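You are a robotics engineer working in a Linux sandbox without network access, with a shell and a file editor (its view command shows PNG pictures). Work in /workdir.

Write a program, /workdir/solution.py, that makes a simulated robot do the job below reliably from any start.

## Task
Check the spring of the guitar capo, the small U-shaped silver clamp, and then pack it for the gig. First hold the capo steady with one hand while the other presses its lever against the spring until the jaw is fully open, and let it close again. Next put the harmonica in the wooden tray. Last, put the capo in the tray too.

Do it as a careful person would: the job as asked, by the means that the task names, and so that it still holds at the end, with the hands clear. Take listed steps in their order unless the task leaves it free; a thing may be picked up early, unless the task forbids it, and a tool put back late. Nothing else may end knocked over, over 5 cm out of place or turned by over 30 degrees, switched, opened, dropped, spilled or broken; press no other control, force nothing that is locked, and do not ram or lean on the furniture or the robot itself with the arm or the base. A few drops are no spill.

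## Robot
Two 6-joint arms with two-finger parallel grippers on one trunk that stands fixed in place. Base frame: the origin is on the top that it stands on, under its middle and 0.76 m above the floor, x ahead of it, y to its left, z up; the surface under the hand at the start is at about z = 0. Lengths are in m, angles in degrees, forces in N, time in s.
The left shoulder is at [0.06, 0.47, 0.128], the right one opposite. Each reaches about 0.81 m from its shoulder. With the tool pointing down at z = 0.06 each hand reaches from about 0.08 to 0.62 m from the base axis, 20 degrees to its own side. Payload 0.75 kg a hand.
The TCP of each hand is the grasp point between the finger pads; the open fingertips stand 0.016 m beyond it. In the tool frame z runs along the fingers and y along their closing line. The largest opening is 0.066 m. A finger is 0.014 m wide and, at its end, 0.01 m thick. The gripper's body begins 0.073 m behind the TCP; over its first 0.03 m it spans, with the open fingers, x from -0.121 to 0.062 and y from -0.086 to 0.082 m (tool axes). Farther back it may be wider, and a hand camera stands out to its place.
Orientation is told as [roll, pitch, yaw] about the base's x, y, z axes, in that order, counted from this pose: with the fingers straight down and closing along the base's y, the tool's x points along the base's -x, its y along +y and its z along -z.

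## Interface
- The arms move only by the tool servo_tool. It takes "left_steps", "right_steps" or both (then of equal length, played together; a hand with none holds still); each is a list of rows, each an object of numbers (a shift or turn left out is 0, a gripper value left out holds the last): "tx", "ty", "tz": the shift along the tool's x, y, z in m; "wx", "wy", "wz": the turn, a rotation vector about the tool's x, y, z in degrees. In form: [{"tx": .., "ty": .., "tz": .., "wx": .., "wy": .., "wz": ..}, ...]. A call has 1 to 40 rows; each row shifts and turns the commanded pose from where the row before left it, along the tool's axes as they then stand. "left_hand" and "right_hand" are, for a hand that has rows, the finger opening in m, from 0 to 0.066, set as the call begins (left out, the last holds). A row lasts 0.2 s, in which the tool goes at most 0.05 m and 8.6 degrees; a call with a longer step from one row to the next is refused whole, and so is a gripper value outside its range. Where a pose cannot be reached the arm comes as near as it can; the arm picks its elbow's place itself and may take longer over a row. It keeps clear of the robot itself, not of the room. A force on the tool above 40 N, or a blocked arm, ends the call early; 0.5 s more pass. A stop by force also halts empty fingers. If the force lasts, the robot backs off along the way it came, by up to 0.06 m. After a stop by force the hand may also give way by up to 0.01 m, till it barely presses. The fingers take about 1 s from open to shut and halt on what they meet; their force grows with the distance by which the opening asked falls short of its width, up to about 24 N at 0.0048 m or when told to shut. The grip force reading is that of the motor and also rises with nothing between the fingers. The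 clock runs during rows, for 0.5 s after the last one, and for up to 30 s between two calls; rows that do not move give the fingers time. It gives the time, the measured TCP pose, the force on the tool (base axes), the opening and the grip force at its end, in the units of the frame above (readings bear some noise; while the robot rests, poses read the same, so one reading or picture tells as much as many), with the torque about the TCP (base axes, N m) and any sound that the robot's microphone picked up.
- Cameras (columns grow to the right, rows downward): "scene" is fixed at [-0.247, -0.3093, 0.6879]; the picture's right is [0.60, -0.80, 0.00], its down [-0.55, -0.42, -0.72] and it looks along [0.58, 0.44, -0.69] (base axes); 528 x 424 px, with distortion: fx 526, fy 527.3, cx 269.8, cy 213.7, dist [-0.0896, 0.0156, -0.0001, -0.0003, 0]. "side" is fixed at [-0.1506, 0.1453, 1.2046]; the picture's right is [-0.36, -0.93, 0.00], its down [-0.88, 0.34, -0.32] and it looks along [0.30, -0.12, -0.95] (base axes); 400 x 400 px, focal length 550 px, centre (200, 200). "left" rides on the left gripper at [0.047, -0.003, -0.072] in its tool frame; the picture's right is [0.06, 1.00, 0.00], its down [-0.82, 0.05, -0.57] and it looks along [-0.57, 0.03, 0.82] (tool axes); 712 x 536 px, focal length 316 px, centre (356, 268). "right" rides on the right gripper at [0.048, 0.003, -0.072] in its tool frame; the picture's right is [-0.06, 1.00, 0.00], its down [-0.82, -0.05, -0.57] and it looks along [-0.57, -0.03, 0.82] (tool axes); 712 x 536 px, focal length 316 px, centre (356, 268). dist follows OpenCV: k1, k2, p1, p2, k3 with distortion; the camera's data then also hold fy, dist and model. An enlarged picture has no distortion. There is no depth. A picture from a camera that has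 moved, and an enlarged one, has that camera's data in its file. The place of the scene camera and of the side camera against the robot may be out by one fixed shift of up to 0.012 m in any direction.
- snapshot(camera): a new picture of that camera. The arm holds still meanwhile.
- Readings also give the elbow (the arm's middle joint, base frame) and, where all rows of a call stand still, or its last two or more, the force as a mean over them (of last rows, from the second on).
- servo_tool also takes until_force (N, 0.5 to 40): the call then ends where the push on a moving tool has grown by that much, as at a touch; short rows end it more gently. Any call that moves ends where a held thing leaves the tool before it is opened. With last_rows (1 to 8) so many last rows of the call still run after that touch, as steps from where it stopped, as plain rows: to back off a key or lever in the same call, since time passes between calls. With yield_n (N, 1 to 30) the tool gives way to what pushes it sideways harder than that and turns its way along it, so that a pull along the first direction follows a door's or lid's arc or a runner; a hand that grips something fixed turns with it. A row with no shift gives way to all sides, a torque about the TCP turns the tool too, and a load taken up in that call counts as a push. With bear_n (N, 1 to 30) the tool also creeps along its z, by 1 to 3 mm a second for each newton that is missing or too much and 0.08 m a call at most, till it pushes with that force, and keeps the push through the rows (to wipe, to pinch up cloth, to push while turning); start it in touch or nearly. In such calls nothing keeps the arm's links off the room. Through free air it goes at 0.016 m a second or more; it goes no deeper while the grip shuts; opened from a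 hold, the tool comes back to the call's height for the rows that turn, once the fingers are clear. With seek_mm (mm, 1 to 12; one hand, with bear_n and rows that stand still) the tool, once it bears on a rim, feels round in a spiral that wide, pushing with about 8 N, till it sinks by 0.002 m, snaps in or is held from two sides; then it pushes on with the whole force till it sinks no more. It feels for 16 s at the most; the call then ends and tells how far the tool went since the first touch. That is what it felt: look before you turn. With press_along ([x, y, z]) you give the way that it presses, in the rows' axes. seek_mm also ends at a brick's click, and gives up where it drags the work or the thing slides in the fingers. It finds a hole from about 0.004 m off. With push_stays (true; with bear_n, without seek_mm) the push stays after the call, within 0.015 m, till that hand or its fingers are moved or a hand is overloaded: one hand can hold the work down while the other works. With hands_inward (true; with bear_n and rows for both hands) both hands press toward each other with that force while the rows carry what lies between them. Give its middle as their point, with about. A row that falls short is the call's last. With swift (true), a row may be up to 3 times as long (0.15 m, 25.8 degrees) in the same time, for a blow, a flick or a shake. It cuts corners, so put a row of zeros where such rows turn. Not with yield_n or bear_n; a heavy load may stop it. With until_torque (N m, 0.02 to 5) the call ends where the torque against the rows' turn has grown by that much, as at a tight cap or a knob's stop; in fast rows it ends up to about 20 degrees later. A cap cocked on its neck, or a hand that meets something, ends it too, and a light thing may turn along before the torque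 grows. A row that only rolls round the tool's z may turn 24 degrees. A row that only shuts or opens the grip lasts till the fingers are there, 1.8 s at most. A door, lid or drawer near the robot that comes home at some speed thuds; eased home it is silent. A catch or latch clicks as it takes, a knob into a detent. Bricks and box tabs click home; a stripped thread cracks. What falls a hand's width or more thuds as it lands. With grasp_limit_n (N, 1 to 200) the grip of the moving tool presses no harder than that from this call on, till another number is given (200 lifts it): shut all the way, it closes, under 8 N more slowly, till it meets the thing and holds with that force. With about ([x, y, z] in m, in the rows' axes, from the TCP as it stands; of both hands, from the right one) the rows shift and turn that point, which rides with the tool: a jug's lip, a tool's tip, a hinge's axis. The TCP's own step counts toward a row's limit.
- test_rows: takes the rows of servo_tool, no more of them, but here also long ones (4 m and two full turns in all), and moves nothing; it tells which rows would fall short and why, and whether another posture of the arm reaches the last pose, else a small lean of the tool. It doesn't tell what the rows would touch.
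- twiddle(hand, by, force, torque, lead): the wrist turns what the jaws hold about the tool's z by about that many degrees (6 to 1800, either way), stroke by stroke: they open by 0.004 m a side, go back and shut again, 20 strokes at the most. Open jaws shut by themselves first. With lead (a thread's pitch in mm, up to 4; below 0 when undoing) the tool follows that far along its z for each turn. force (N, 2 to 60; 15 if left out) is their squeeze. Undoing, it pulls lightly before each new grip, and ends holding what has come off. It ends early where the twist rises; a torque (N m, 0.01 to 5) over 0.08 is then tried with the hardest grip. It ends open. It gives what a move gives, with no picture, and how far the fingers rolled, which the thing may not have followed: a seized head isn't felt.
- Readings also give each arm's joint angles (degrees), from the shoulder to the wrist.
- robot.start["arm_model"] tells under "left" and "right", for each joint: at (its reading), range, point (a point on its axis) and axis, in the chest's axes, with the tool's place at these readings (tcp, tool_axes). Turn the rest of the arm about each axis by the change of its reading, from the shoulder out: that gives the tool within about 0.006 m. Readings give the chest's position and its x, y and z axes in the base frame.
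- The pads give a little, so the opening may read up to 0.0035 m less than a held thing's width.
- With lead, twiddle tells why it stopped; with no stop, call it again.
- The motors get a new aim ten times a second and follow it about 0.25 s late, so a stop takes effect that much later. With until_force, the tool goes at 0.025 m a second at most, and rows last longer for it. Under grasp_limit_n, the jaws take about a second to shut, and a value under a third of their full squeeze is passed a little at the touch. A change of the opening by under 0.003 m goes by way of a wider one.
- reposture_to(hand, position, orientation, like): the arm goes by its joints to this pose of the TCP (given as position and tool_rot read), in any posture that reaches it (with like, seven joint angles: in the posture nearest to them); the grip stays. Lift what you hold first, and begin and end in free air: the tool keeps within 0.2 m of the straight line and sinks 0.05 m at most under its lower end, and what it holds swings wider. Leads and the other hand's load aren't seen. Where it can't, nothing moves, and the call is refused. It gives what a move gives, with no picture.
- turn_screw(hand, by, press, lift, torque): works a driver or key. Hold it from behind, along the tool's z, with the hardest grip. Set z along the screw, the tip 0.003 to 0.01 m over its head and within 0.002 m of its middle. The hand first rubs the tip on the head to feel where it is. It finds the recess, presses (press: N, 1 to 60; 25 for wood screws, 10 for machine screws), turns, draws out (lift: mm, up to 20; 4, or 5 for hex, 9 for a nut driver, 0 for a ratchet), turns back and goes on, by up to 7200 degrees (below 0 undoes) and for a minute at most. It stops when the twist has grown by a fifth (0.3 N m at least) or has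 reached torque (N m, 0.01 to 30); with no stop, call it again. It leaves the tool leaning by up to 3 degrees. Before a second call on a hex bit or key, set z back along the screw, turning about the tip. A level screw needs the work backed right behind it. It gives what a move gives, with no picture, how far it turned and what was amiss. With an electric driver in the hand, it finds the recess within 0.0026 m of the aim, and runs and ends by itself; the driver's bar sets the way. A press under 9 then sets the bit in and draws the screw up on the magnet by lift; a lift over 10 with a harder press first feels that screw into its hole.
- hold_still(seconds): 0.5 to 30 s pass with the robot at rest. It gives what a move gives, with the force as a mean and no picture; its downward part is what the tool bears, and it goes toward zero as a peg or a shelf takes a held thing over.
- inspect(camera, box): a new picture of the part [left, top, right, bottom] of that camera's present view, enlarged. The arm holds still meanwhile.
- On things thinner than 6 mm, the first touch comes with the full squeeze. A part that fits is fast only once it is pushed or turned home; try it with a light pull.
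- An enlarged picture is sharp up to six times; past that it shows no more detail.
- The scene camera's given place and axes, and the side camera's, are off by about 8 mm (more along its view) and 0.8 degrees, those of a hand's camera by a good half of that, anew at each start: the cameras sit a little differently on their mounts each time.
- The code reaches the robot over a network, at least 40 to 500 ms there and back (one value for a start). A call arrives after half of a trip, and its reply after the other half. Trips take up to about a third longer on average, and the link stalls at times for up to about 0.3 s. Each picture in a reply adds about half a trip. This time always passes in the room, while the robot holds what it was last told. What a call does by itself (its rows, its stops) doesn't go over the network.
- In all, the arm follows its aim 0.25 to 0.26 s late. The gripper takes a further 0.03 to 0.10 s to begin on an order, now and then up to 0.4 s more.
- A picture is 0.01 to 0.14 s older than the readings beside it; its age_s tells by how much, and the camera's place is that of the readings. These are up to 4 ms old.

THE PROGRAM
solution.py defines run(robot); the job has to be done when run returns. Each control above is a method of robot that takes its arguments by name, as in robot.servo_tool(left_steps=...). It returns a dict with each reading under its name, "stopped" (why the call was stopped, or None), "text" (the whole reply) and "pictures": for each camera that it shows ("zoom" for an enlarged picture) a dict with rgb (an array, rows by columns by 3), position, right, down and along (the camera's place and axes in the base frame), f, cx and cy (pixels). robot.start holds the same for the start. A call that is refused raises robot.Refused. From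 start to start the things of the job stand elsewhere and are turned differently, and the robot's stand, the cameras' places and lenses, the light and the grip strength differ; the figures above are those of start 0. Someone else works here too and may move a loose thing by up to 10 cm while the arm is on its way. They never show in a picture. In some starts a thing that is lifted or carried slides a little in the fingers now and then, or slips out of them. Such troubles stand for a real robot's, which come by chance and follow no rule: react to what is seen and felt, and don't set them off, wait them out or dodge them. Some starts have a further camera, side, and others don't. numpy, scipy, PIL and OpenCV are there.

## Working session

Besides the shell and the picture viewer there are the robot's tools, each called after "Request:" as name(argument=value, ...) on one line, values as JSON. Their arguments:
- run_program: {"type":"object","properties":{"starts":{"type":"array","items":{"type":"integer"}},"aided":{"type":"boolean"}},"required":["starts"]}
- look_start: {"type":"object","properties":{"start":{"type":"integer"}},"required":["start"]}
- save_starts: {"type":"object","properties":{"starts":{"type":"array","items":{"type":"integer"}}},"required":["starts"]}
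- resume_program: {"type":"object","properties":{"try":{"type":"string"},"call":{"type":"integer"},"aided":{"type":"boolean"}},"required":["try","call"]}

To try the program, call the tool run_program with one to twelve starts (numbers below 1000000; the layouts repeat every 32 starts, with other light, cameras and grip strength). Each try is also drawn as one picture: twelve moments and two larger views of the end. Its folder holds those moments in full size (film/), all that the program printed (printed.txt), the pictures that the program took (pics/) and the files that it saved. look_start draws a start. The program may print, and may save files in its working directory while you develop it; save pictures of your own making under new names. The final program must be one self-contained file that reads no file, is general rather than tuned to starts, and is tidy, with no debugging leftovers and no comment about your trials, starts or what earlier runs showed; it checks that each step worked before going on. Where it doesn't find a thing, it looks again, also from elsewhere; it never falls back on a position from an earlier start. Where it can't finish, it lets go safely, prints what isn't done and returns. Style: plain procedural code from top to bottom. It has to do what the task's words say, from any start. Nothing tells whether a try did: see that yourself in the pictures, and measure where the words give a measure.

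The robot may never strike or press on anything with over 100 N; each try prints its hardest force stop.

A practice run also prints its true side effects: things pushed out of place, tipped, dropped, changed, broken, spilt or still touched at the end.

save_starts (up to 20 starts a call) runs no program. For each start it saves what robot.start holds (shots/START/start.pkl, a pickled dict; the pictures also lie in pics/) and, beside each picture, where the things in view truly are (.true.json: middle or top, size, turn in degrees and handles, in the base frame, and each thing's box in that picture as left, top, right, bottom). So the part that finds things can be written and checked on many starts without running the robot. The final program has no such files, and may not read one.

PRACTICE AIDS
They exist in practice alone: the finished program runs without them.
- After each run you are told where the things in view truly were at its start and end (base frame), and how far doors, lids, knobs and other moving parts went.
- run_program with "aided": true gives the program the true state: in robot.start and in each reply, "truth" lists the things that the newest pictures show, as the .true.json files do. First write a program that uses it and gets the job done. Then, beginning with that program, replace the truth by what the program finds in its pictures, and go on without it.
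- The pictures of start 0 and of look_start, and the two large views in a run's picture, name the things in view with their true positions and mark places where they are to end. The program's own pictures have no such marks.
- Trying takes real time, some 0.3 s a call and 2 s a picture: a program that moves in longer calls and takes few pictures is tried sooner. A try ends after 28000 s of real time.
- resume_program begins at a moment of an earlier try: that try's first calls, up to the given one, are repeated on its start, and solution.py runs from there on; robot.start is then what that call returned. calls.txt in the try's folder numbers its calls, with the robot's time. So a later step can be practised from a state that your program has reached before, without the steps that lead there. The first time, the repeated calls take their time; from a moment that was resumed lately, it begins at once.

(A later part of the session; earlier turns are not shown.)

Request:
run_program(starts=[2,34,0,1,3,4,5,7,9,10], aided=true)

```text
start 2: the program ran to its end; ended at 361 s after 186 calls; force stops 0; side effects: none; picture: runs/039_start2/film.png
truly, at the start (base frame, m): guitar capo middle [0.446, -0.025, 0.006], turned 103.0 degrees; capo jaw middle [0.46, -0.022, 0.006], turned to -0.0 degrees (shut 0.0, open 25.0); harmonica middle [0.159, 0.352, 0.011], turned -70.0 degrees; wooden tray top [0.22, 0.08, 0.006], turned 0.0 degrees; drive gain knob middle [0.216, -0.098, 0.043], turned to 135.0 degrees (shut 0.0, open 270.0); aa battery middle [0.35, 0.05, 0.007], turned 0.0 degrees; drive tone knob middle [0.216, -0.132, 0.043], turned to 135.0 degrees (shut 0.0, open 270.0); wooden tray middle [0.22, 0.08, 0.023], turned 0.0 degrees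; patch lead plug middle [0.249, -0.131, 0.018], turned -90.0 degrees; drive pedal footswitch middle [0.144, -0.115, 0.046], slid to -0.0 (shut 0.0, open 0.002); drive pedal middle [0.18, -0.115, 0.018], turned -90.0 degrees; patch lead middle [0.308, -0.175, 0.011]; echo time knob middle [0.216, -0.218, 0.043], turned to 135.0 degrees (shut 0.0, open 270.0); patch lead plug middle [0.249, -0.219, 0.018], turned -90.0 degrees; echo mix knob middle [0.216, -0.252, 0.043], turned to 135.0 degrees (shut 0.0, open 270.0); echo pedal footswitch middle [0.144, -0.235, 0.046], slid to -0.0 (shut 0.0, open 0.002)
truly, at the end (base frame, m): guitar capo middle [0.273, 0.076, 0.012], turned 119.0 degrees; capo jaw middle [0.286, 0.083, 0.012], turned to -0.0 degrees (shut 0.0, open 25.0); harmonica middle [0.194, 0.082, 0.017], turned 43.0 degrees; wooden tray top [0.22, 0.08, 0.006], turned 0.0 degrees; patch lead middle [0.308, -0.175, 0.011]; patch lead plug middle [0.249, -0.219, 0.018], turned -90.0 degrees; echo mix knob middle [0.216, -0.252, 0.043], turned to 135.0 degrees (shut 0.0, open 270.0); echo time knob middle [0.216, -0.218, 0.043], turned to 135.0 degrees (shut 0.0, open 270.0); patch lead plug middle [0.249, -0.131, 0.018], turned -90.0 degrees; drive tone knob middle [0.216, -0.132, 0.043], turned to 135.0 degrees (shut 0.0, open 270.0); drive gain knob middle [0.216, -0.098, 0.043], turned to 135.0 degrees (shut 0.0, open 270.0); echo pedal middle [0.18, -0.235, 0.018], turned -90.0 degrees; echo pedal footswitch middle [0.144, -0.235, 0.046], slid to -0.0 (shut 0.0, open 0.002); drive pedal middle [0.18, -0.115, 0.018], turned -90.0 degrees; drive pedal footswitch middle [0.144, -0.115, 0.046], slid to -0.0 (shut 0.0, open 0.002); wooden tray middle [0.22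, 0.08, 0.023], turned 0.0 degrees
truly, parts that move: capo jaw turns from 0 (shut) to 25 (open) degrees: -0 at the start, -0 to 25 on the way, -0 at the end; drive gain knob turns from 0 (shut) to 270 (open) degrees: 135 at the start, 135 to 135 on the way, 135 at the end; drive tone knob turns from 0 (shut) to 270 (open) degrees: 135 at the start, 135 to 135 on the way, 135 at the end; drive pedal footswitch slides from 0 (shut) to 2 (open) mm: -0 at the start, -0 to -0 on the way, -0 at the end; echo time knob turns from 0 (shut) to 270 (open) degrees: 135 at the start, 135 to 135 on the way, 135 at the end; echo mix knob turns from 0 (shut) to 270 (open) degrees: 135 at the start, 135 to 135 on the way, 135 at the end; echo pedal footswitch slides from 0 (shut) to 2 (open) mm: -0 at the start, -0 to -0 on the way, -0 at the end; power strip switch turns from -12 (shut) to 12 (open) degrees: 12 at the start, 12 to 12 on the way, 12 at the end
All done.

start 34: the program ran to its end; ended at 289 s after 127 calls; force stops 0; side effects: none; picture: runs/039_start34/film.png
truly, at the start (base frame, m): guitar capo middle [0.446, -0.025, 0.006], turned 103.0 degrees; capo jaw middle [0.46, -0.022, 0.006], turned to -0.0 degrees (shut 0.0, open 25.0); harmonica middle [0.159, 0.352, 0.011], turned -70.0 degrees; wooden tray top [0.22, 0.08, 0.006], turned 0.0 degrees; drive gain knob middle [0.216, -0.098, 0.043], turned to 135.0 degrees (shut 0.0, open 270.0); drive tone knob middle [0.216, -0.132, 0.043], turned to 135.0 degrees (shut 0.0, open 270.0); aa battery middle [0.35, 0.05, 0.007], turned 0.0 degrees; patch lead plug middle [0.249, -0.131, 0.018], turned -90.0 degrees; wooden tray middle [0.22, 0.08, 0.023], turned 0.0 degrees; drive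 pedal footswitch middle [0.144, -0.115, 0.046], slid to -0.0 (shut 0.0, open 0.002); drive pedal middle [0.18, -0.115, 0.018], turned -90.0 degrees; patch lead middle [0.308, -0.175, 0.011]; echo time knob middle [0.216, -0.218, 0.043], turned to 135.0 degrees (shut 0.0, open 270.0); patch lead plug middle [0.249, -0.219, 0.018], turned -90.0 degrees; echo mix knob middle [0.216, -0.252, 0.043], turned to 135.0 degrees (shut 0.0, open 270.0); echo pedal footswitch middle [0.144, -0.235, 0.046], slid to -0.0 (shut 0.0, open 0.002)
truly, at the end (base frame, m): guitar capo middle [0.277, 0.074, 0.012], turned 127.0 degrees; capo jaw middle [0.288, 0.082, 0.012], turned to -0.0 degrees (shut 0.0, open 25.0); harmonica middle [0.187, 0.075, 0.017], turned 39.0 degrees; wooden tray top [0.217, 0.075, 0.006], turned -2.0 degrees; patch lead middle [0.308, -0.175, 0.011]; patch lead plug middle [0.249, -0.219, 0.018], turned -90.0 degrees; echo mix knob middle [0.216, -0.252, 0.043], turned to 135.0 degrees (shut 0.0, open 270.0); echo time knob middle [0.216, -0.218, 0.043], turned to 135.0 degrees (shut 0.0, open 270.0); patch lead plug middle [0.249, -0.131, 0.018], turned -90.0 degrees; drive tone knob middle [0.216, -0.132, 0.043], turned to 135.0 degrees (shut 0.0, open 270.0); drive gain knob middle [0.216, -0.098, 0.043], turned to 135.0 degrees (shut 0.0, open 270.0); echo pedal middle [0.18, -0.235, 0.018], turned -90.0 degrees; echo pedal footswitch middle [0.144, -0.235, 0.046], slid to -0.0 (shut 0.0, open 0.002); drive pedal middle [0.18, -0.115, 0.018], turned -90.0 degrees; drive pedal footswitch middle [0.144, -0.115, 0.046], slid to -0.0 (shut 0.0, open 0.002); wooden tray middle [0.217, 0.075, 0.023], turned -2.0 degrees
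truly, parts that move: capo jaw turns from 0 (shut) to 25 (open) degrees: -0 at the start, -0 to 25 on the way, -0 at the end; drive gain knob turns from 0 (shut) to 270 (open) degrees: 135 at the start, 135 to 135 on the way, 135 at the end; drive tone knob turns from 0 (shut) to 270 (open) degrees: 135 at the start, 135 to 135 on the way, 135 at the end; drive pedal footswitch slides from 0 (shut) to 2 (open) mm: -0 at the start, -0 to -0 on the way, -0 at the end; echo time knob turns from 0 (shut) to 270 (open) degrees: 135 at the start, 135 to 135 on the way, 135 at the end; echo mix knob turns from 0 (shut) to 270 (open) degrees: 135 at the start, 135 to 135 on the way, 135 at the end; echo pedal footswitch slides from 0 (shut) to 2 (open) mm: -0 at the start, -0 to -0 on the way, -0 at the end; power strip switch turns from -12 (shut) to 12 (open) degrees: 12 at the start, 12 to 12 on the way, 12 at the end
All done.

start 0: the program ran to its end; ended at 248 s after 113 calls; force stops 0; side effects: none; picture: runs/039_start0/film.png
truly, at the start (base frame, m): guitar capo middle [0.336, -0.143, 0.006], turned -36.0 degrees; capo jaw middle [0.328, -0.154, 0.006], turned to -0.0 degrees (shut 0.0, open 25.0); harmonica middle [0.209, 0.177, 0.011], turned 50.0 degrees; wooden tray top [0.17, 0.03, 0.006], turned 0.0 degrees; patch lead middle [0.258, -0.225, 0.011]; aa battery middle [0.3, 0.0, 0.007], turned 0.0 degrees; patch lead plug middle [0.199, -0.181, 0.018], turned -90.0 degrees; drive gain knob middle [0.166, -0.148, 0.043], turned to 135.0 degrees (shut 0.0, open 270.0); drive tone knob middle [0.166, -0.182, 0.043], turned to 135.0 degrees (shut 0.0, open 270.0); patch lead plug middle [0.199, -0.269, 0.018], turned -90.0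 degrees; wooden tray middle [0.17, 0.03, 0.023], turned 0.0 degrees; echo time knob middle [0.166, -0.268, 0.043], turned to 135.0 degrees (shut 0.0, open 270.0); echo mix knob middle [0.166, -0.302, 0.043], turned to 135.0 degrees (shut 0.0, open 270.0); drive pedal middle [0.13, -0.165, 0.018], turned -90.0 degrees; drive pedal footswitch middle [0.094, -0.165, 0.046], slid to -0.0 (shut 0.0, open 0.002); echo pedal middle [0.13, -0.285, 0.018], turned -90.0 degrees
truly, at the end (base frame, m): guitar capo middle [0.223, 0.024, 0.012], turned 131.0 degrees; capo jaw middle [0.234, 0.033, 0.012], turned to -0.0 degrees (shut 0.0, open 25.0); harmonica middle [0.137, 0.03, 0.017], turned -139.0 degrees; wooden tray top [0.17, 0.03, 0.006], turned 0.0 degrees; patch lead middle [0.258, -0.225, 0.011]; patch lead plug middle [0.199, -0.269, 0.018], turned -90.0 degrees; patch lead plug middle [0.199, -0.181, 0.018], turned -90.0 degrees; power strip switch middle [0.502, 0.365, 0.04], turned to 12.0 degrees (shut -12.0, open 12.0); echo time knob middle [0.166, -0.268, 0.043], turned to 135.0 degrees (shut 0.0, open 270.0); echo mix knob middle [0.166, -0.302, 0.043], turned to 135.0 degrees (shut 0.0, open 270.0); drive tone knob middle [0.166, -0.182, 0.043], turned to 135.0 degrees (shut 0.0, open 270.0); drive gain knob middle [0.166, -0.148, 0.043], turned to 135.0 degrees (shut 0.0, open 270.0); pick tin middle [0.27, 0.52, 0.012], turned 0.0 degrees; guitar pick middle [0.285, 0.521, 0.005], turned -180.0 degrees; guitar pick middle [0.255, 0.519, 0.005], turned 0.0 degrees; echo pedal middle [0.13, -0.285, 0.018], turned -90.0 degrees
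truly, parts that move: capo jaw turns from 0 (shut) to 25 (open) degrees: -0 at the start, -0 to 25 on the way, -0 at the end; drive gain knob turns from 0 (shut) to 270 (open) degrees: 135 at the start, 135 to 135 on the way, 135 at the end; drive tone knob turns from 0 (shut) to 270 (open) degrees: 135 at the start, 135 to 135 on the way, 135 at the end; echo time knob turns from 0 (shut) to 270 (open) degrees: 135 at the start, 135 to 135 on the way, 135 at the end; echo mix knob turns from 0 (shut) to 270 (open) degrees: 135 at the start, 135 to 135 on the way, 135 at the end; drive pedal footswitch slides from 0 (shut) to 2 (open) mm: -0 at the start, -0 to -0 on the way, -0 at the end; echo pedal footswitch slides from 0 (shut) to 2 (open) mm: -0 at the start, -0 to -0 on the way, -0 at the end; power strip switch turns from -12 (shut) to 12 (open) degrees: 12 at the start, 12 to 12 on the way, 12 at the end
All done.

start 1: the program ran to its end; ended at 304 s after 138 calls; force stops 0; side effects: none; picture: runs/039_start1/film.png
truly, at the start (base frame, m): guitar capo middle [0.468, -0.086, 0.006], turned 108.0 degrees; capo jaw middle [0.481, -0.082, 0.006], turned to -0.0 degrees (shut 0.0, open 25.0); harmonica middle [0.155, 0.224, 0.011], turned 52.0 degrees; wooden tray top [0.22, 0.03, 0.006], turned 0.0 degrees; drive gain knob middle [0.216, -0.148, 0.043], turned to 135.0 degrees (shut 0.0, open 270.0); drive tone knob middle [0.216, -0.182, 0.043], turned to 135.0 degrees (shut 0.0, open 270.0); patch lead plug middle [0.249, -0.181, 0.018], turned -90.0 degrees; patch lead middle [0.308, -0.225, 0.011]; echo time knob middle [0.216, -0.268, 0.043], turned to 135.0 degrees (shut 0.0, open 270.0); patch lead plug middle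 [0.249, -0.269, 0.018], turned -90.0 degrees; drive pedal middle [0.18, -0.165, 0.018], turned -90.0 degrees; aa battery middle [0.35, 0.0, 0.007], turned 0.0 degrees; echo mix knob middle [0.216, -0.302, 0.043], turned to 135.0 degrees (shut 0.0, open 270.0); echo pedal middle [0.18, -0.285, 0.018], turned -90.0 degrees; wooden tray middle [0.22, 0.03, 0.023], turned 0.0 degrees; power strip switch middle [0.552, 0.365, 0.04], turned to 12.0 degrees (shut -12.0, open 12.0)
truly, at the end (base frame, m): guitar capo middle [0.273, 0.024, 0.012], turned 129.0 degrees; capo jaw middle [0.284, 0.032, 0.012], turned to -0.0 degrees (shut 0.0, open 25.0); harmonica middle [0.184, 0.03, 0.017], turned -139.0 degrees; wooden tray top [0.22, 0.03, 0.006], turned 0.0 degrees; patch lead middle [0.308, -0.225, 0.011]; patch lead plug middle [0.249, -0.269, 0.018], turned -90.0 degrees; echo time knob middle [0.216, -0.268, 0.043], turned to 135.0 degrees (shut 0.0, open 270.0); echo mix knob middle [0.216, -0.302, 0.043], turned to 135.0 degrees (shut 0.0, open 270.0); patch lead plug middle [0.249, -0.181, 0.018], turned -90.0 degrees; drive tone knob middle [0.216, -0.182, 0.043], turned to 135.0 degrees (shut 0.0, open 270.0); drive gain knob middle [0.216, -0.148, 0.043], turned to 135.0 degrees (shut 0.0, open 270.0); pick tin middle [0.32, 0.52, 0.012], turned 0.0 degrees; guitar pick middle [0.305, 0.519, 0.005], turned 0.0 degrees; echo pedal middle [0.18, -0.285, 0.018], turned -90.0 degrees; guitar pick middle [0.335, 0.521, 0.005], turned -180.0 degrees; echo pedal footswitch middle [0.144, -0.285, 0.046], slid to -0.0 (shut 0.0, open 0.002)
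truly, parts that move: capo jaw turns from 0 (shut) to 25 (open) degrees: -0 at the start, -0 to 25 on the way, -0 at the end; drive gain knob turns from 0 (shut) to 270 (open) degrees: 135 at the start, 135 to 135 on the way, 135 at the end; drive tone knob turns from 0 (shut) to 270 (open) degrees: 135 at the start, 135 to 135 on the way, 135 at the end; echo time knob turns from 0 (shut) to 270 (open) degrees: 135 at the start, 135 to 135 on the way, 135 at the end; echo mix knob turns from 0 (shut) to 270 (open) degrees: 135 at the start, 135 to 135 on the way, 135 at the end; power strip switch turns from -12 (shut) to 12 (open) degrees: 12 at the start, 12 to 12 on the way, 12 at the end; echo pedal footswitch slides from 0 (shut) to 2 (open) mm: -0 at the start, -0 to -0 on the way, -0 at the end; drive pedal footswitch slides from 0 (shut) to 2 (open) mm: -0 at the start, -0 to -0 on the way, -0 at the end
All done.

start 3: the program ran to its end; ended at 255 s after 118 calls; force stops 0; side effects: none; picture: runs/039_start3/film.png
truly, at the start (base frame, m): guitar capo middle [0.445, -0.07, 0.006], turned 54.0 degrees; capo jaw middle [0.456, -0.079, 0.006], turned to -0.0 degrees (shut 0.0, open 25.0); harmonica middle [0.165, 0.334, 0.011], turned 173.0 degrees; wooden tray top [0.17, 0.08, 0.006], turned 0.0 degrees; patch lead middle [0.258, -0.175, 0.011]; patch lead plug middle [0.199, -0.131, 0.018], turned -90.0 degrees; drive gain knob middle [0.166, -0.098, 0.043], turned to 135.0 degrees (shut 0.0, open 270.0); drive tone knob middle [0.166, -0.132, 0.043], turned to 135.0 degrees (shut 0.0, open 270.0); aa battery middle [0.3, 0.05, 0.007], turned 0.0 degrees; patch lead plug middle [0.199, -0.219, 0.018], turned -90.0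 degrees; echo time knob middle [0.166, -0.218, 0.043], turned to 135.0 degrees (shut 0.0, open 270.0); power strip switch middle [0.502, 0.415, 0.04], turned to 12.0 degrees (shut -12.0, open 12.0); drive pedal middle [0.13, -0.115, 0.018], turned -90.0 degrees; echo mix knob middle [0.166, -0.252, 0.043], turned to 135.0 degrees (shut 0.0, open 270.0); wooden tray middle [0.17, 0.08, 0.023], turned 0.0 degrees; echo pedal middle [0.13, -0.235, 0.018], turned -90.0 degrees
truly, at the end (base frame, m): guitar capo middle [0.221, 0.076, 0.012], turned 131.0 degrees; capo jaw middle [0.232, 0.085, 0.012], turned to -0.0 degrees (shut 0.0, open 25.0); harmonica middle [0.136, 0.079, 0.017], turned -139.0 degrees; wooden tray top [0.17, 0.08, 0.006], turned 0.0 degrees; patch lead middle [0.258, -0.175, 0.011]; patch lead plug middle [0.199, -0.219, 0.018], turned -90.0 degrees; echo mix knob middle [0.166, -0.252, 0.043], turned to 135.0 degrees (shut 0.0, open 270.0); echo time knob middle [0.166, -0.218, 0.043], turned to 135.0 degrees (shut 0.0, open 270.0); power strip switch middle [0.502, 0.415, 0.04], turned to 12.0 degrees (shut -12.0, open 12.0); patch lead plug middle [0.199, -0.131, 0.018], turned -90.0 degrees; drive tone knob middle [0.166, -0.132, 0.043], turned to 135.0 degrees (shut 0.0, open 270.0); drive gain knob middle [0.166, -0.098, 0.043], turned to 135.0 degrees (shut 0.0, open 270.0); echo pedal middle [0.13, -0.235, 0.018], turned -90.0 degrees; pick tin middle [0.27, 0.57, 0.012], turned 0.0 degrees; guitar pick middle [0.285, 0.571, 0.005], turned -180.0 degrees; guitar pick middle [0.255, 0.569, 0.005], turned 0.0 degrees
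truly, parts that move: capo jaw turns from 0 (shut) to 25 (open) degrees: -0 at the start, -0 to 25 on the way, -0 at the end; drive gain knob turns from 0 (shut) to 270 (open) degrees: 135 at the start, 135 to 135 on the way, 135 at the end; drive tone knob turns from 0 (shut) to 270 (open) degrees: 135 at the start, 135 to 135 on the way, 135 at the end; echo time knob turns from 0 (shut) to 270 (open) degrees: 135 at the start, 135 to 135 on the way, 135 at the end; power strip switch turns from -12 (shut) to 12 (open) degrees: 12 at the start, 12 to 12 on the way, 12 at the end; echo mix knob turns from 0 (shut) to 270 (open) degrees: 135 at the start, 135 to 135 on the way, 135 at the end; drive pedal footswitch slides from 0 (shut) to 2 (open) mm: -0 at the start, -0 to -0 on the way, -0 at the end
All done.

start 4: the program ran to its end; ended at 342 s after 137 calls; force stops 0; side effects: none; picture: runs/039_start4/film.png
truly, at the start (base frame, m): guitar capo middle [0.337, -0.09, 0.006], turned 43.0 degrees; capo jaw middle [0.347, -0.101, 0.006], turned to -0.0 degrees (shut 0.0, open 25.0); harmonica middle [0.368, 0.236, 0.011], turned 19.0 degrees; wooden tray top [0.22, 0.08, 0.006], turned 0.0 degrees; drive gain knob middle [0.216, -0.098, 0.043], turned to 135.0 degrees (shut 0.0, open 270.0); drive tone knob middle [0.216, -0.132, 0.043], turned to 135.0 degrees (shut 0.0, open 270.0); patch lead plug middle [0.249, -0.131, 0.018], turned -90.0 degrees; patch lead middle [0.308, -0.175, 0.011]; drive pedal footswitch middle [0.144, -0.115, 0.046], slid to -0.0 (shut 0.0, open 0.002); echo time knob middle [0.216, -0.218, 0.043], turned to 135.0 degrees (shut 0.0, open 270.0); drive pedal middle [0.18, -0.115, 0.018], turned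 -90.0 degrees; patch lead plug middle [0.249, -0.219, 0.018], turned -90.0 degrees; echo mix knob middle [0.216, -0.252, 0.043], turned to 135.0 degrees (shut 0.0, open 270.0); echo pedal footswitch middle [0.144, -0.235, 0.046], slid to -0.0 (shut 0.0, open 0.002); echo pedal middle [0.18, -0.235, 0.018], turned -90.0 degrees; aa battery middle [0.35, 0.05, 0.007], turned 0.0 degrees
truly, at the end (base frame, m): guitar capo middle [0.273, 0.076, 0.012], turned 130.0 degrees; capo jaw middle [0.284, 0.085, 0.012], turned to -0.0 degrees (shut 0.0, open 25.0); harmonica middle [0.189, 0.08, 0.017], turned 40.0 degrees; wooden tray top [0.221, 0.081, 0.006], turned 0.0 degrees; patch lead middle [0.308, -0.175, 0.011]; patch lead plug middle [0.249, -0.219, 0.018], turned -90.0 degrees; echo mix knob middle [0.216, -0.252, 0.043], turned to 135.0 degrees (shut 0.0, open 270.0); echo time knob middle [0.216, -0.218, 0.043], turned to 135.0 degrees (shut 0.0, open 270.0); patch lead plug middle [0.249, -0.131, 0.018], turned -90.0 degrees; drive tone knob middle [0.216, -0.132, 0.043], turned to 135.0 degrees (shut 0.0, open 270.0); drive gain knob middle [0.216, -0.098, 0.043], turned to 135.0 degrees (shut 0.0, open 270.0); echo pedal middle [0.18, -0.235, 0.018], turned -90.0 degrees; echo pedal footswitch middle [0.144, -0.235, 0.046], slid to -0.0 (shut 0.0, open 0.002); drive pedal middle [0.18, -0.115, 0.018], turned -90.0 degrees; wooden tray middle [0.221, 0.081, 0.023], turned 0.0 degrees; drive pedal footswitch middle [0.144, -0.115, 0.046], slid to -0.0 (shut 0.0, open 0.002)
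truly, parts that move: capo jaw turns from 0 (shut) to 25 (open) degrees: -0 at the start, -0 to 25 on the way, -0 at the end; drive gain knob turns from 0 (shut) to 270 (open) degrees: 135 at the start, 135 to 135 on the way, 135 at the end; drive tone knob turns from 0 (shut) to 270 (open) degrees: 135 at the start, 135 to 135 on the way, 135 at the end; drive pedal footswitch slides from 0 (shut) to 2 (open) mm: -0 at the start, -0 to -0 on the way, -0 at the end; echo time knob turns from 0 (shut) to 270 (open) degrees: 135 at the start, 135 to 135 on the way, 135 at the end; echo mix knob turns from 0 (shut) to 270 (open) degrees: 135 at the start, 135 to 135 on the way, 135 at the end; echo pedal footswitch slides from 0 (shut) to 2 (open) mm: -0 at the start, -0 to -0 on the way, -0 at the end; power strip switch turns from -12 (shut) to 12 (open) degrees: 12 at the start, 12 to 12 on the way, 12 at the end
All done.

start 5: the program ran to its end; ended at 286 s after 126 calls; force stops 0; side effects: none; picture: runs/039_start5/film.png
truly, at the start (base frame, m): guitar capo middle [0.29, -0.111, 0.006], turned -60.0 degrees; capo jaw middle [0.277, -0.118, 0.006], turned to -0.0 degrees (shut 0.0, open 25.0); harmonica middle [0.139, 0.301, 0.011], turned -152.0 degrees; wooden tray top [0.17, 0.03, 0.006], turned 0.0 degrees; aa battery middle [0.3, 0.0, 0.007], turned 0.0 degrees; drive gain knob middle [0.166, -0.148, 0.043], turned to 135.0 degrees (shut 0.0, open 270.0); patch lead plug middle [0.199, -0.181, 0.018], turned -90.0 degrees; patch lead middle [0.258, -0.225, 0.011]; drive tone knob middle [0.166, -0.182, 0.043], turned to 135.0 degrees (shut 0.0, open 270.0); wooden tray middle [0.17, 0.03, 0.023], turned 0.0 degrees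; power strip switch middle [0.502, 0.365, 0.04], turned to 12.0 degrees (shut -12.0, open 12.0); drive pedal middle [0.13, -0.165, 0.018], turned -90.0 degrees; patch lead plug middle [0.199, -0.269, 0.018], turned -90.0 degrees; echo time knob middle [0.166, -0.268, 0.043], turned to 135.0 degrees (shut 0.0, open 270.0); drive pedal footswitch middle [0.094, -0.165, 0.046], slid to -0.0 (shut 0.0, open 0.002); echo mix knob middle [0.166, -0.302, 0.043], turned to 135.0 degrees (shut 0.0, open 270.0)
truly, at the end (base frame, m): guitar capo middle [0.22, 0.021, 0.012], turned 134.0 degrees; capo jaw middle [0.23, 0.031, 0.012], turned to -0.0 degrees (shut 0.0, open 25.0); harmonica middle [0.136, 0.026, 0.017], turned -138.0 degrees; wooden tray top [0.168, 0.028, 0.006], turned 0.0 degrees; patch lead middle [0.258, -0.225, 0.011]; patch lead plug middle [0.199, -0.269, 0.018], turned -90.0 degrees; patch lead plug middle [0.199, -0.181, 0.018], turned -90.0 degrees; power strip switch middle [0.502, 0.365, 0.04], turned to 12.0 degrees (shut -12.0, open 12.0); echo time knob middle [0.166, -0.268, 0.043], turned to 135.0 degrees (shut 0.0, open 270.0); drive tone knob middle [0.166, -0.182, 0.043], turned to 135.0 degrees (shut 0.0, open 270.0); echo mix knob middle [0.166, -0.302, 0.043], turned to 135.0 degrees (shut 0.0, open 270.0); drive gain knob middle [0.166, -0.148, 0.043], turned to 135.0 degrees (shut 0.0, open 270.0); pick tin middle [0.27, 0.52, 0.012], turned 0.0 degrees; guitar pick middle [0.285, 0.521, 0.005], turned -180.0 degrees; guitar pick middle [0.255, 0.519, 0.005], turned 0.0 degrees; echo pedal middle [0.13, -0.285, 0.018], turned -90.0 degrees
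truly, parts that move: capo jaw turns from 0 (shut) to 25 (open) degrees: -0 at the start, -0 to 25 on the way, -0 at the end; drive gain knob turns from 0 (shut) to 270 (open) degrees: 135 at the start, 135 to 135 on the way, 135 at the end; drive tone knob turns from 0 (shut) to 270 (open) degrees: 135 at the start, 135 to 135 on the way, 135 at the end; power strip switch turns from -12 (shut) to 12 (open) degrees: 12 at the start, 12 to 12 on the way, 12 at the end; echo time knob turns from 0 (shut) to 270 (open) degrees: 135 at the start, 135 to 135 on the way, 135 at the end; drive pedal footswitch slides from 0 (shut) to 2 (open) mm: -0 at the start, -0 to -0 on the way, -0 at the end; echo mix knob turns from 0 (shut) to 270 (open) degrees: 135 at the start, 135 to 135 on the way, 135 at the end; top pedestal drawer slides from 0 (shut) to 455 (open) mm: 0 at the start, 0 to 0 on the way, 0 at the end
All done.

start 7: the program ran to its end; ended at 343 s after 125 calls; force stops 0; side effects: none; picture: runs/039_start7/film.png
truly, at the start (base frame, m): guitar capo middle [0.374, -0.029, 0.006], turned -170.0 degrees; capo jaw middle [0.372, -0.015, 0.006], turned to -0.0 degrees (shut 0.0, open 25.0); harmonica middle [0.249, 0.231, 0.011], turned -137.0 degrees; wooden tray top [0.17, 0.08, 0.006], turned 0.0 degrees; patch lead middle [0.258, -0.175, 0.011]; patch lead plug middle [0.199, -0.131, 0.018], turned -90.0 degrees; drive gain knob middle [0.166, -0.098, 0.043], turned to 135.0 degrees (shut 0.0, open 270.0); aa battery middle [0.3, 0.05, 0.007], turned 0.0 degrees; drive tone knob middle [0.166, -0.132, 0.043], turned to 135.0 degrees (shut 0.0, open 270.0); patch lead plug middle [0.199, -0.219, 0.018], turned -90.0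 degrees; echo time knob middle [0.166, -0.218, 0.043], turned to 135.0 degrees (shut 0.0, open 270.0); power strip switch middle [0.502, 0.415, 0.04], turned to 12.0 degrees (shut -12.0, open 12.0); drive pedal middle [0.13, -0.115, 0.018], turned -90.0 degrees; echo mix knob middle [0.166, -0.252, 0.043], turned to 135.0 degrees (shut 0.0, open 270.0); drive pedal footswitch middle [0.094, -0.115, 0.046], slid to -0.0 (shut 0.0, open 0.002); wooden tray middle [0.17, 0.08, 0.023], turned 0.0 degrees
truly, at the end (base frame, m): guitar capo middle [0.225, 0.072, 0.012], turned 136.0 degrees; capo jaw middle [0.235, 0.082, 0.012], turned to -0.0 degrees (shut 0.0, open 25.0); harmonica middle [0.139, 0.076, 0.017], turned 41.0 degrees; wooden tray top [0.17, 0.08, 0.006], turned 0.0 degrees; patch lead middle [0.258, -0.175, 0.011]; patch lead plug middle [0.199, -0.219, 0.018], turned -90.0 degrees; echo mix knob middle [0.166, -0.252, 0.043], turned to 135.0 degrees (shut 0.0, open 270.0); echo time knob middle [0.166, -0.218, 0.043], turned to 135.0 degrees (shut 0.0, open 270.0); power strip switch middle [0.502, 0.415, 0.04], turned to 12.0 degrees (shut -12.0, open 12.0); patch lead plug middle [0.199, -0.131, 0.018], turned -90.0 degrees; drive tone knob middle [0.166, -0.132, 0.043], turned to 135.0 degrees (shut 0.0, open 270.0); drive gain knob middle [0.166, -0.098, 0.043], turned to 135.0 degrees (shut 0.0, open 270.0); echo pedal middle [0.13, -0.235, 0.018], turned -90.0 degrees; pick tin middle [0.27, 0.57, 0.012], turned 0.0 degrees; guitar pick middle [0.285, 0.571, 0.005], turned -180.0 degrees; echo pedal footswitch middle [0.094, -0.235, 0.046], slid to -0.0 (shut 0.0, open 0.002)
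truly, parts that move: capo jaw turns from 0 (shut) to 25 (open) degrees: -0 at the start, -0 to 25 on the way, -0 at the end; drive gain knob turns from 0 (shut) to 270 (open) degrees: 135 at the start, 135 to 135 on the way, 135 at the end; drive tone knob turns from 0 (shut) to 270 (open) degrees: 135 at the start, 135 to 135 on the way, 135 at the end; echo time knob turns from 0 (shut) to 270 (open) degrees: 135 at the start, 135 to 135 on the way, 135 at the end; power strip switch turns from -12 (shut) to 12 (open) degrees: 12 at the start, 12 to 12 on the way, 12 at the end; echo mix knob turns from 0 (shut) to 270 (open) degrees: 135 at the start, 135 to 135 on the way, 135 at the end; drive pedal footswitch slides from 0 (shut) to 2 (open) mm: -0 at the start, -0 to -0 on the way, -0 at the end; echo pedal footswitch slides from 0 (shut) to 2 (open) mm: -0 at the start, -0 to -0 on the way, -0 at the end
All done.

start 9: the program ran to its end; ended at 272 s after 123 calls; force stops 0; side effects: none; picture: runs/039_start9/film.png
truly, at the start (base frame, m): guitar capo middle [0.408, -0.151, 0.006], turned -87.0 degrees; capo jaw middle [0.393, -0.151, 0.006], turned to -0.0 degrees (shut 0.0, open 25.0); harmonica middle [0.257, 0.301, 0.011], turned 102.0 degrees; wooden tray top [0.17, 0.03, 0.006], turned 0.0 degrees; patch lead middle [0.258, -0.225, 0.011]; patch lead plug middle [0.199, -0.181, 0.018], turned -90.0 degrees; patch lead plug middle [0.199, -0.269, 0.018], turned -90.0 degrees; drive tone knob middle [0.166, -0.182, 0.043], turned to 135.0 degrees (shut 0.0, open 270.0); aa battery middle [0.3, 0.0, 0.007], turned 0.0 degrees; drive gain knob middle [0.166, -0.148, 0.043], turned to 135.0 degrees (shut 0.0, open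 270.0); echo time knob middle [0.166, -0.268, 0.043], turned to 135.0 degrees (shut 0.0, open 270.0); echo mix knob middle [0.166, -0.302, 0.043], turned to 135.0 degrees (shut 0.0, open 270.0); power strip switch middle [0.502, 0.365, 0.04], turned to 12.0 degrees (shut -12.0, open 12.0); drive pedal middle [0.13, -0.165, 0.018], turned -90.0 degrees; wooden tray middle [0.17, 0.03, 0.023], turned 0.0 degrees; echo pedal middle [0.13, -0.285, 0.018], turned -90.0 degrees
truly, at the end (base frame, m): guitar capo middle [0.219, 0.025, 0.012], turned 125.0 degrees; capo jaw middle [0.231, 0.033, 0.012], turned to -0.0 degrees (shut 0.0, open 25.0); harmonica middle [0.14, 0.034, 0.017], turned -139.0 degrees; wooden tray top [0.169, 0.029, 0.006], turned 0.0 degrees; patch lead middle [0.258, -0.225, 0.011]; patch lead plug middle [0.199, -0.269, 0.018], turned -90.0 degrees; power strip switch middle [0.502, 0.365, 0.04], turned to 12.0 degrees (shut -12.0, open 12.0); patch lead plug middle [0.199, -0.181, 0.018], turned -90.0 degrees; echo time knob middle [0.166, -0.268, 0.043], turned to 135.0 degrees (shut 0.0, open 270.0); drive tone knob middle [0.166, -0.182, 0.043], turned to 135.0 degrees (shut 0.0, open 270.0); echo mix knob middle [0.166, -0.302, 0.043], turned to 135.0 degrees (shut 0.0, open 270.0); drive gain knob middle [0.166, -0.148, 0.043], turned to 135.0 degrees (shut 0.0, open 270.0); pick tin middle [0.27, 0.52, 0.012], turned 0.0 degrees; guitar pick middle [0.285, 0.521, 0.005], turned -180.0 degrees; guitar pick middle [0.255, 0.519, 0.005], turned 0.0 degrees; echo pedal middle [0.13, -0.285, 0.018], turned -90.0 degrees
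truly, parts that move: capo jaw turns from 0 (shut) to 25 (open) degrees: -0 at the start, -0 to 25 on the way, -0 at the end; drive tone knob turns from 0 (shut) to 270 (open) degrees: 135 at the start, 135 to 135 on the way, 135 at the end; drive gain knob turns from 0 (shut) to 270 (open) degrees: 135 at the start, 135 to 135 on the way, 135 at the end; echo time knob turns from 0 (shut) to 270 (open) degrees: 135 at the start, 135 to 135 on the way, 135 at the end; echo mix knob turns from 0 (shut) to 270 (open) degrees: 135 at the start, 135 to 135 on the way, 135 at the end; power strip switch turns from -12 (shut) to 12 (open) degrees: 12 at the start, 12 to 12 on the way, 12 at the end; drive pedal footswitch slides from 0 (shut) to 2 (open) mm: -0 at the start, -0 to -0 on the way, -0 at the end
All done.

start 10: the program ran to its end; ended at 278 s after 112 calls; force stops 0; side effects: none; picture: runs/039_start10/film.png
truly, at the start (base frame, m): guitar capo middle [0.393, -0.214, 0.006], turned -124.0 degrees; capo jaw middle [0.381, -0.206, 0.006], turned to -0.0 degrees (shut 0.0, open 25.0); harmonica middle [0.278, 0.258, 0.011], turned 58.0 degrees; wooden tray top [0.17, 0.03, 0.006], turned 0.0 degrees; aa battery middle [0.3, 0.0, 0.007], turned 0.0 degrees; drive tone knob middle [0.166, -0.182, 0.043], turned to 135.0 degrees (shut 0.0, open 270.0); patch lead middle [0.258, -0.225, 0.011]; drive gain knob middle [0.166, -0.148, 0.043], turned to 135.0 degrees (shut 0.0, open 270.0); patch lead plug middle [0.199, -0.181, 0.018], turned -90.0 degrees; echo time knob middle [0.166, -0.268, 0.043], turned to 135.0 degrees (shut 0.0, open 270.0); patch lead plug middle [0.199, -0.269, 0.018], turned -90.0 degrees; echo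 mix knob middle [0.166, -0.302, 0.043], turned to 135.0 degrees (shut 0.0, open 270.0); power strip switch middle [0.502, 0.365, 0.04], turned to 12.0 degrees (shut -12.0, open 12.0); drive pedal middle [0.13, -0.165, 0.018], turned -90.0 degrees; drive pedal footswitch middle [0.094, -0.165, 0.046], slid to -0.0 (shut 0.0, open 0.002); wooden tray middle [0.17, 0.03, 0.023], turned 0.0 degrees
truly, at the end (base frame, m): guitar capo middle [0.223, 0.032, 0.012], turned 130.0 degrees; capo jaw middle [0.234, 0.041, 0.012], turned to -0.0 degrees (shut 0.0, open 25.0); harmonica middle [0.138, 0.03, 0.017], turned -138.0 degrees; wooden tray top [0.17, 0.03, 0.006], turned 0.0 degrees; patch lead middle [0.258, -0.225, 0.011]; patch lead plug middle [0.199, -0.269, 0.018], turned -90.0 degrees; power strip switch middle [0.502, 0.365, 0.04], turned to 12.0 degrees (shut -12.0, open 12.0); patch lead plug middle [0.199, -0.181, 0.018], turned -90.0 degrees; echo time knob middle [0.166, -0.268, 0.043], turned to 135.0 degrees (shut 0.0, open 270.0); drive tone knob middle [0.166, -0.182, 0.043], turned to 135.0 degrees (shut 0.0, open 270.0); echo mix knob middle [0.166, -0.302, 0.043], turned to 135.0 degrees (shut 0.0, open 270.0); pick tin middle [0.27, 0.52, 0.012], turned 0.0 degrees; drive gain knob middle [0.166, -0.148, 0.043], turned to 135.0 degrees (shut 0.0, open 270.0); guitar pick middle [0.285, 0.521, 0.005], turned -180.0 degrees; guitar pick middle [0.255, 0.519, 0.005], turned 0.0 degrees; echo pedal middle [0.13, -0.285, 0.018], turned -90.0 degrees
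truly, parts that move: capo jaw turns from 0 (shut) to 25 (open) degrees: -0 at the start, -0 to 25 on the way, -0 at the end; drive tone knob turns from 0 (shut) to 270 (open) degrees: 135 at the start, 135 to 135 on the way, 135 at the end; drive gain knob turns from 0 (shut) to 270 (open) degrees: 135 at the start, 135 to 135 on the way, 135 at the end; echo time knob turns from 0 (shut) to 270 (open) degrees: 135 at the start, 135 to 135 on the way, 135 at the end; echo mix knob turns from 0 (shut) to 270 (open) degrees: 135 at the start, 135 to 135 on the way, 135 at the end; power strip switch turns from -12 (shut) to 12 (open) degrees: 12 at the start, 12 to 12 on the way, 12 at the end; drive pedal footswitch slides from 0 (shut) to 2 (open) mm: -0 at the start, -0 to -0 on the way, -0 at the end; echo pedal footswitch slides from 0 (shut) to 2 (open) mm: -0 at the start, -0 to -0 on the way, -0 at the end
All done.
```

```bash
cd /workdir && cp -r dev dev_039 && python rep.py 039; python pe.py 039
```

```text
runs/039_start0 | t 247.8 search 4 downF 0 enter 1 enterF 0 trayF 0 setdown 2 seenF 0 jaw ['26.2', '1.07']
   m t:.91 .91 .91 c:.82 .83 .84 h:.44 .74 .77 | in tray (-32.3 -0.6 39.8) (52.5 -6.3 130.1)
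   press first 3.1 max 19.6/29.9 last 4.0/8.0  held x/z/tilt 13/17/-1 13/16/-1 14/17/-2 14/17/-3 -4/22/2 -4/24/3 -4/24/3 14/16/-3 14/16/-3 14/17/-7
runs/039_start1 | t 304.2 search 4 downF 0 enter 1 enterF 0 trayF 0 setdown 2 seenF 0 jaw ['23.5', '0.42']
   m t:.89 .90 .91 c:.28 .80 .81 h:.71 .72 .72 | in tray (-31.6 1.8 40.6) (52.6 -6.5 128.9)
   press first 4.5 max 22.1/29.9 last 4.5/8.0  held x/z/tilt 11/19/-2 11/19/-4 11/19/-2 11/19/-2 -4/24/0 -5/24/1 -5/24/2 -5/24/1 10/19/-3 11/19/-4 11/19/-4
runs/039_start2 | t 360.7 search 5 downF 0 enter 2 enterF 1 trayF 0 setdown 2 seenF 0 jaw ['0.23', '24.3', '0.92']
   m t:.88 .88 .89 c:.26 .61 .82 h:.58 .71 .81 | in tray (-28.4 2.9 40.8) (52.5 -4.1 118.0)
   press first 3.8 max 20.8/29.9 last 3.9/8.0  held x/z/tilt 11/19/1 11/19/1 6/23/10 6/24/10 6/24/7 6/24/7 6/24/7 -3/24/0 -8/24/-14 -18/25/-43 -18/25/-43 -18/26/-43 -18/26/-43 8/26/-2 9/26/-4 10/26/-6
    251.7 STOPPED stopped in row 7 (left hand): the held thing left the tool; the commanded pose is now the measur
runs/039_start3 | t 254.7 search 4 downF 0 enter 1 enterF 0 trayF 0 setdown 2 seenF 0 jaw ['25.4', '1.40']
   m t:.90 .90 .92 c:.84 .84 .84 h:.70 .70 .73 | in tray (-33.5 -1.6 40.8) (50.5 -4.4 130.5)
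   press first 2.8 max 18.8/29.9 last 3.3/8.0  held x/z/tilt 12/18/-2 12/18/-2 12/20/-3 12/20/-2 -4/27/-1 -4/30/-2 -5/32/-4 -6/33/-5 13/21/-4 13/22/-4 14/21/-5
runs/039_start4 | t 341.8 search 4 downF 0 enter 1 enterF 0 trayF 0 setdown 2 seenF 0 jaw ['26.1', '1.97']
   m t:.89 .91 .91 c:.88 .88 .88 h:.31 .76 .77 | in tray (-29.8 2.4 39.6) (50.4 -5.9 129.3)
   press first 3.8 max 19.4/29.9 last 4.1/8.0  held x/z/tilt 13/18/-4 12/18/-5 13/20/-6 14/19/-6 3/24/-1 5/27/-2 4/28/-1 3/28/-2 11/22/-9 11/22/-10 12/22/-10
runs/039_start5 | t 285.9 search 5 downF 1 enter 1 enterF 0 trayF 0 setdown 2 seenF 0 jaw ['24.8', '0.61']
   m t:.88 .91 .91 c:.84 .85 .87 h:.05 .22 .67 | in tray (-31.7 -1.8 40.6) (51.3 -6.3 134.4)
   press first 4.3 max 20.5/29.9 last 4.0/8.0  held x/z/tilt 9/19/-1 10/19/-2 11/19/-3 11/19/-2 4/25/-2 4/26/-2 5/26/-2 11/19/-3 11/18/-2 11/18/-3
runs/039_start7 | t 342.2 search 4 downF 0 enter 1 enterF 0 trayF 0 setdown 2 seenF 0 jaw ['26.0', '0.44']
   m t:.90 .90 .91 c:.66 .81 .82 h:.77 .77 .78 | in tray (-34.2 -4.6 40.3) (54.0 -8.3 135.2)
   press first 3.0 max 19.4/33.2 last 3.8/8.0  held x/z/tilt 11/18/-3 12/17/-4 10/18/-3 11/18/-3 -2/24/1 -5/24/-2 -2/24/-0 -1/24/0 9/18/-3 10/18/-3 10/19/-4
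runs/039_start9 | t 272.4 search 5 downF 1 enter 1 enterF 0 trayF 0 setdown 2 seenF 0 jaw ['25.0', '0.81']
   m t:.90 .90 .92 c:.12 .40 .52 h:.73 .77 .79 | in tray (-28.6 4.1 40.4) (49.0 -3.7 124.2)
   press first 4.3 max 18.9/26.6 last 3.7/8.0  held x/z/tilt 11/17/1 10/17/2 11/17/1 11/18/-0 -2/27/-0 -2/26/-1 -0/27/-2 10/18/-1 10/17/-2 10/18/-2
runs/039_start10 | t 278.0 search 4 downF 0 enter 1 enterF 0 trayF 0 setdown 2 seenF 0 jaw ['26.0', '1.49']
   m t:.88 .90 .90 c:.71 .85 .86 h:.78 .80 .82 | in tray (-29.4 1.7 41.4) (52.4 1.7 130.1)
   press first 4.6 max 21.2/29.9 last 5.2/8.0  held x/z/tilt 9/17/-1 9/17/-1 10/18/-2 10/18/-2 -4/26/0 -4/27/-1 -4/27/-1 10/18/-3 9/18/-4
runs/039_start34 | t 289.1 search 4 downF 0 enter 1 enterF 0 trayF 0 setdown 2 seenF 0 jaw ['24.7', '1.55']
   m t:.90 .98 1 c:.35 .55 .79 h:.72 .81 .84 | in tray (-31.8 -0.6 39.3) (59.0 1.0 128.3)
   press first 4.3 max 20.6/29.9 last 4.5/8.0  held x/z/tilt 12/18/1 12/18/1 12/18/1 12/18/2 1/25/-14 1/27/-27 -2/28/-32 -3/27/-34 -5/26/-35 13/18/-3 13/18/-2 13/18/-2
039_start0 [-0.6>-0.1 x1 b-0.5 g0.5] True
039_start1 [-0.0>-0.9 x0 b11.2 g2.9] [-1.6>-0.7 x1 b11.7 g6.5] [1.0>-0.6 x0 b11.0 g2.5] [0.8>-0.3 x-1 b-0.7 g0.3] True
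039_start2 [-0.6>-0.4 x-0 b10.3 g2.3] [-0.2>0.1 x-0 b7.7 g3.2] [-0.0>-0.4 x-1 b7.6 g2.6] False
039_start2 [0.1>0.6 x-0 b12.5 g0.6] [-1.3>-1.1 x-1 b0.3 g1.5] True
039_start3 [0.0>-0.2 x0 b-0.8 g0.5] True
039_start4 [-0.2>-2.1 x-0 b10.2 g4.7] [-1.6>-0.5 x-0 b9.4 g2.3] [0.1>0.4 x-0 b-0.1 g0.3] True
039_start5 [0.6>0.1 x0 b-0.5 g0.4] True
039_start7 [1.2>-0.2 x1 b3.9 g2.6] [-0.8>-0.8 x1 b1.9 g3.2] True
039_start9 [0.2>1.5 x2 b1.0 g0.8] True
039_start10 [0.6>0.2 x-2 b-0.3 g0.4] True
039_start34 [0.2>-0.4 x-1 b0.6 g0.6] True
```

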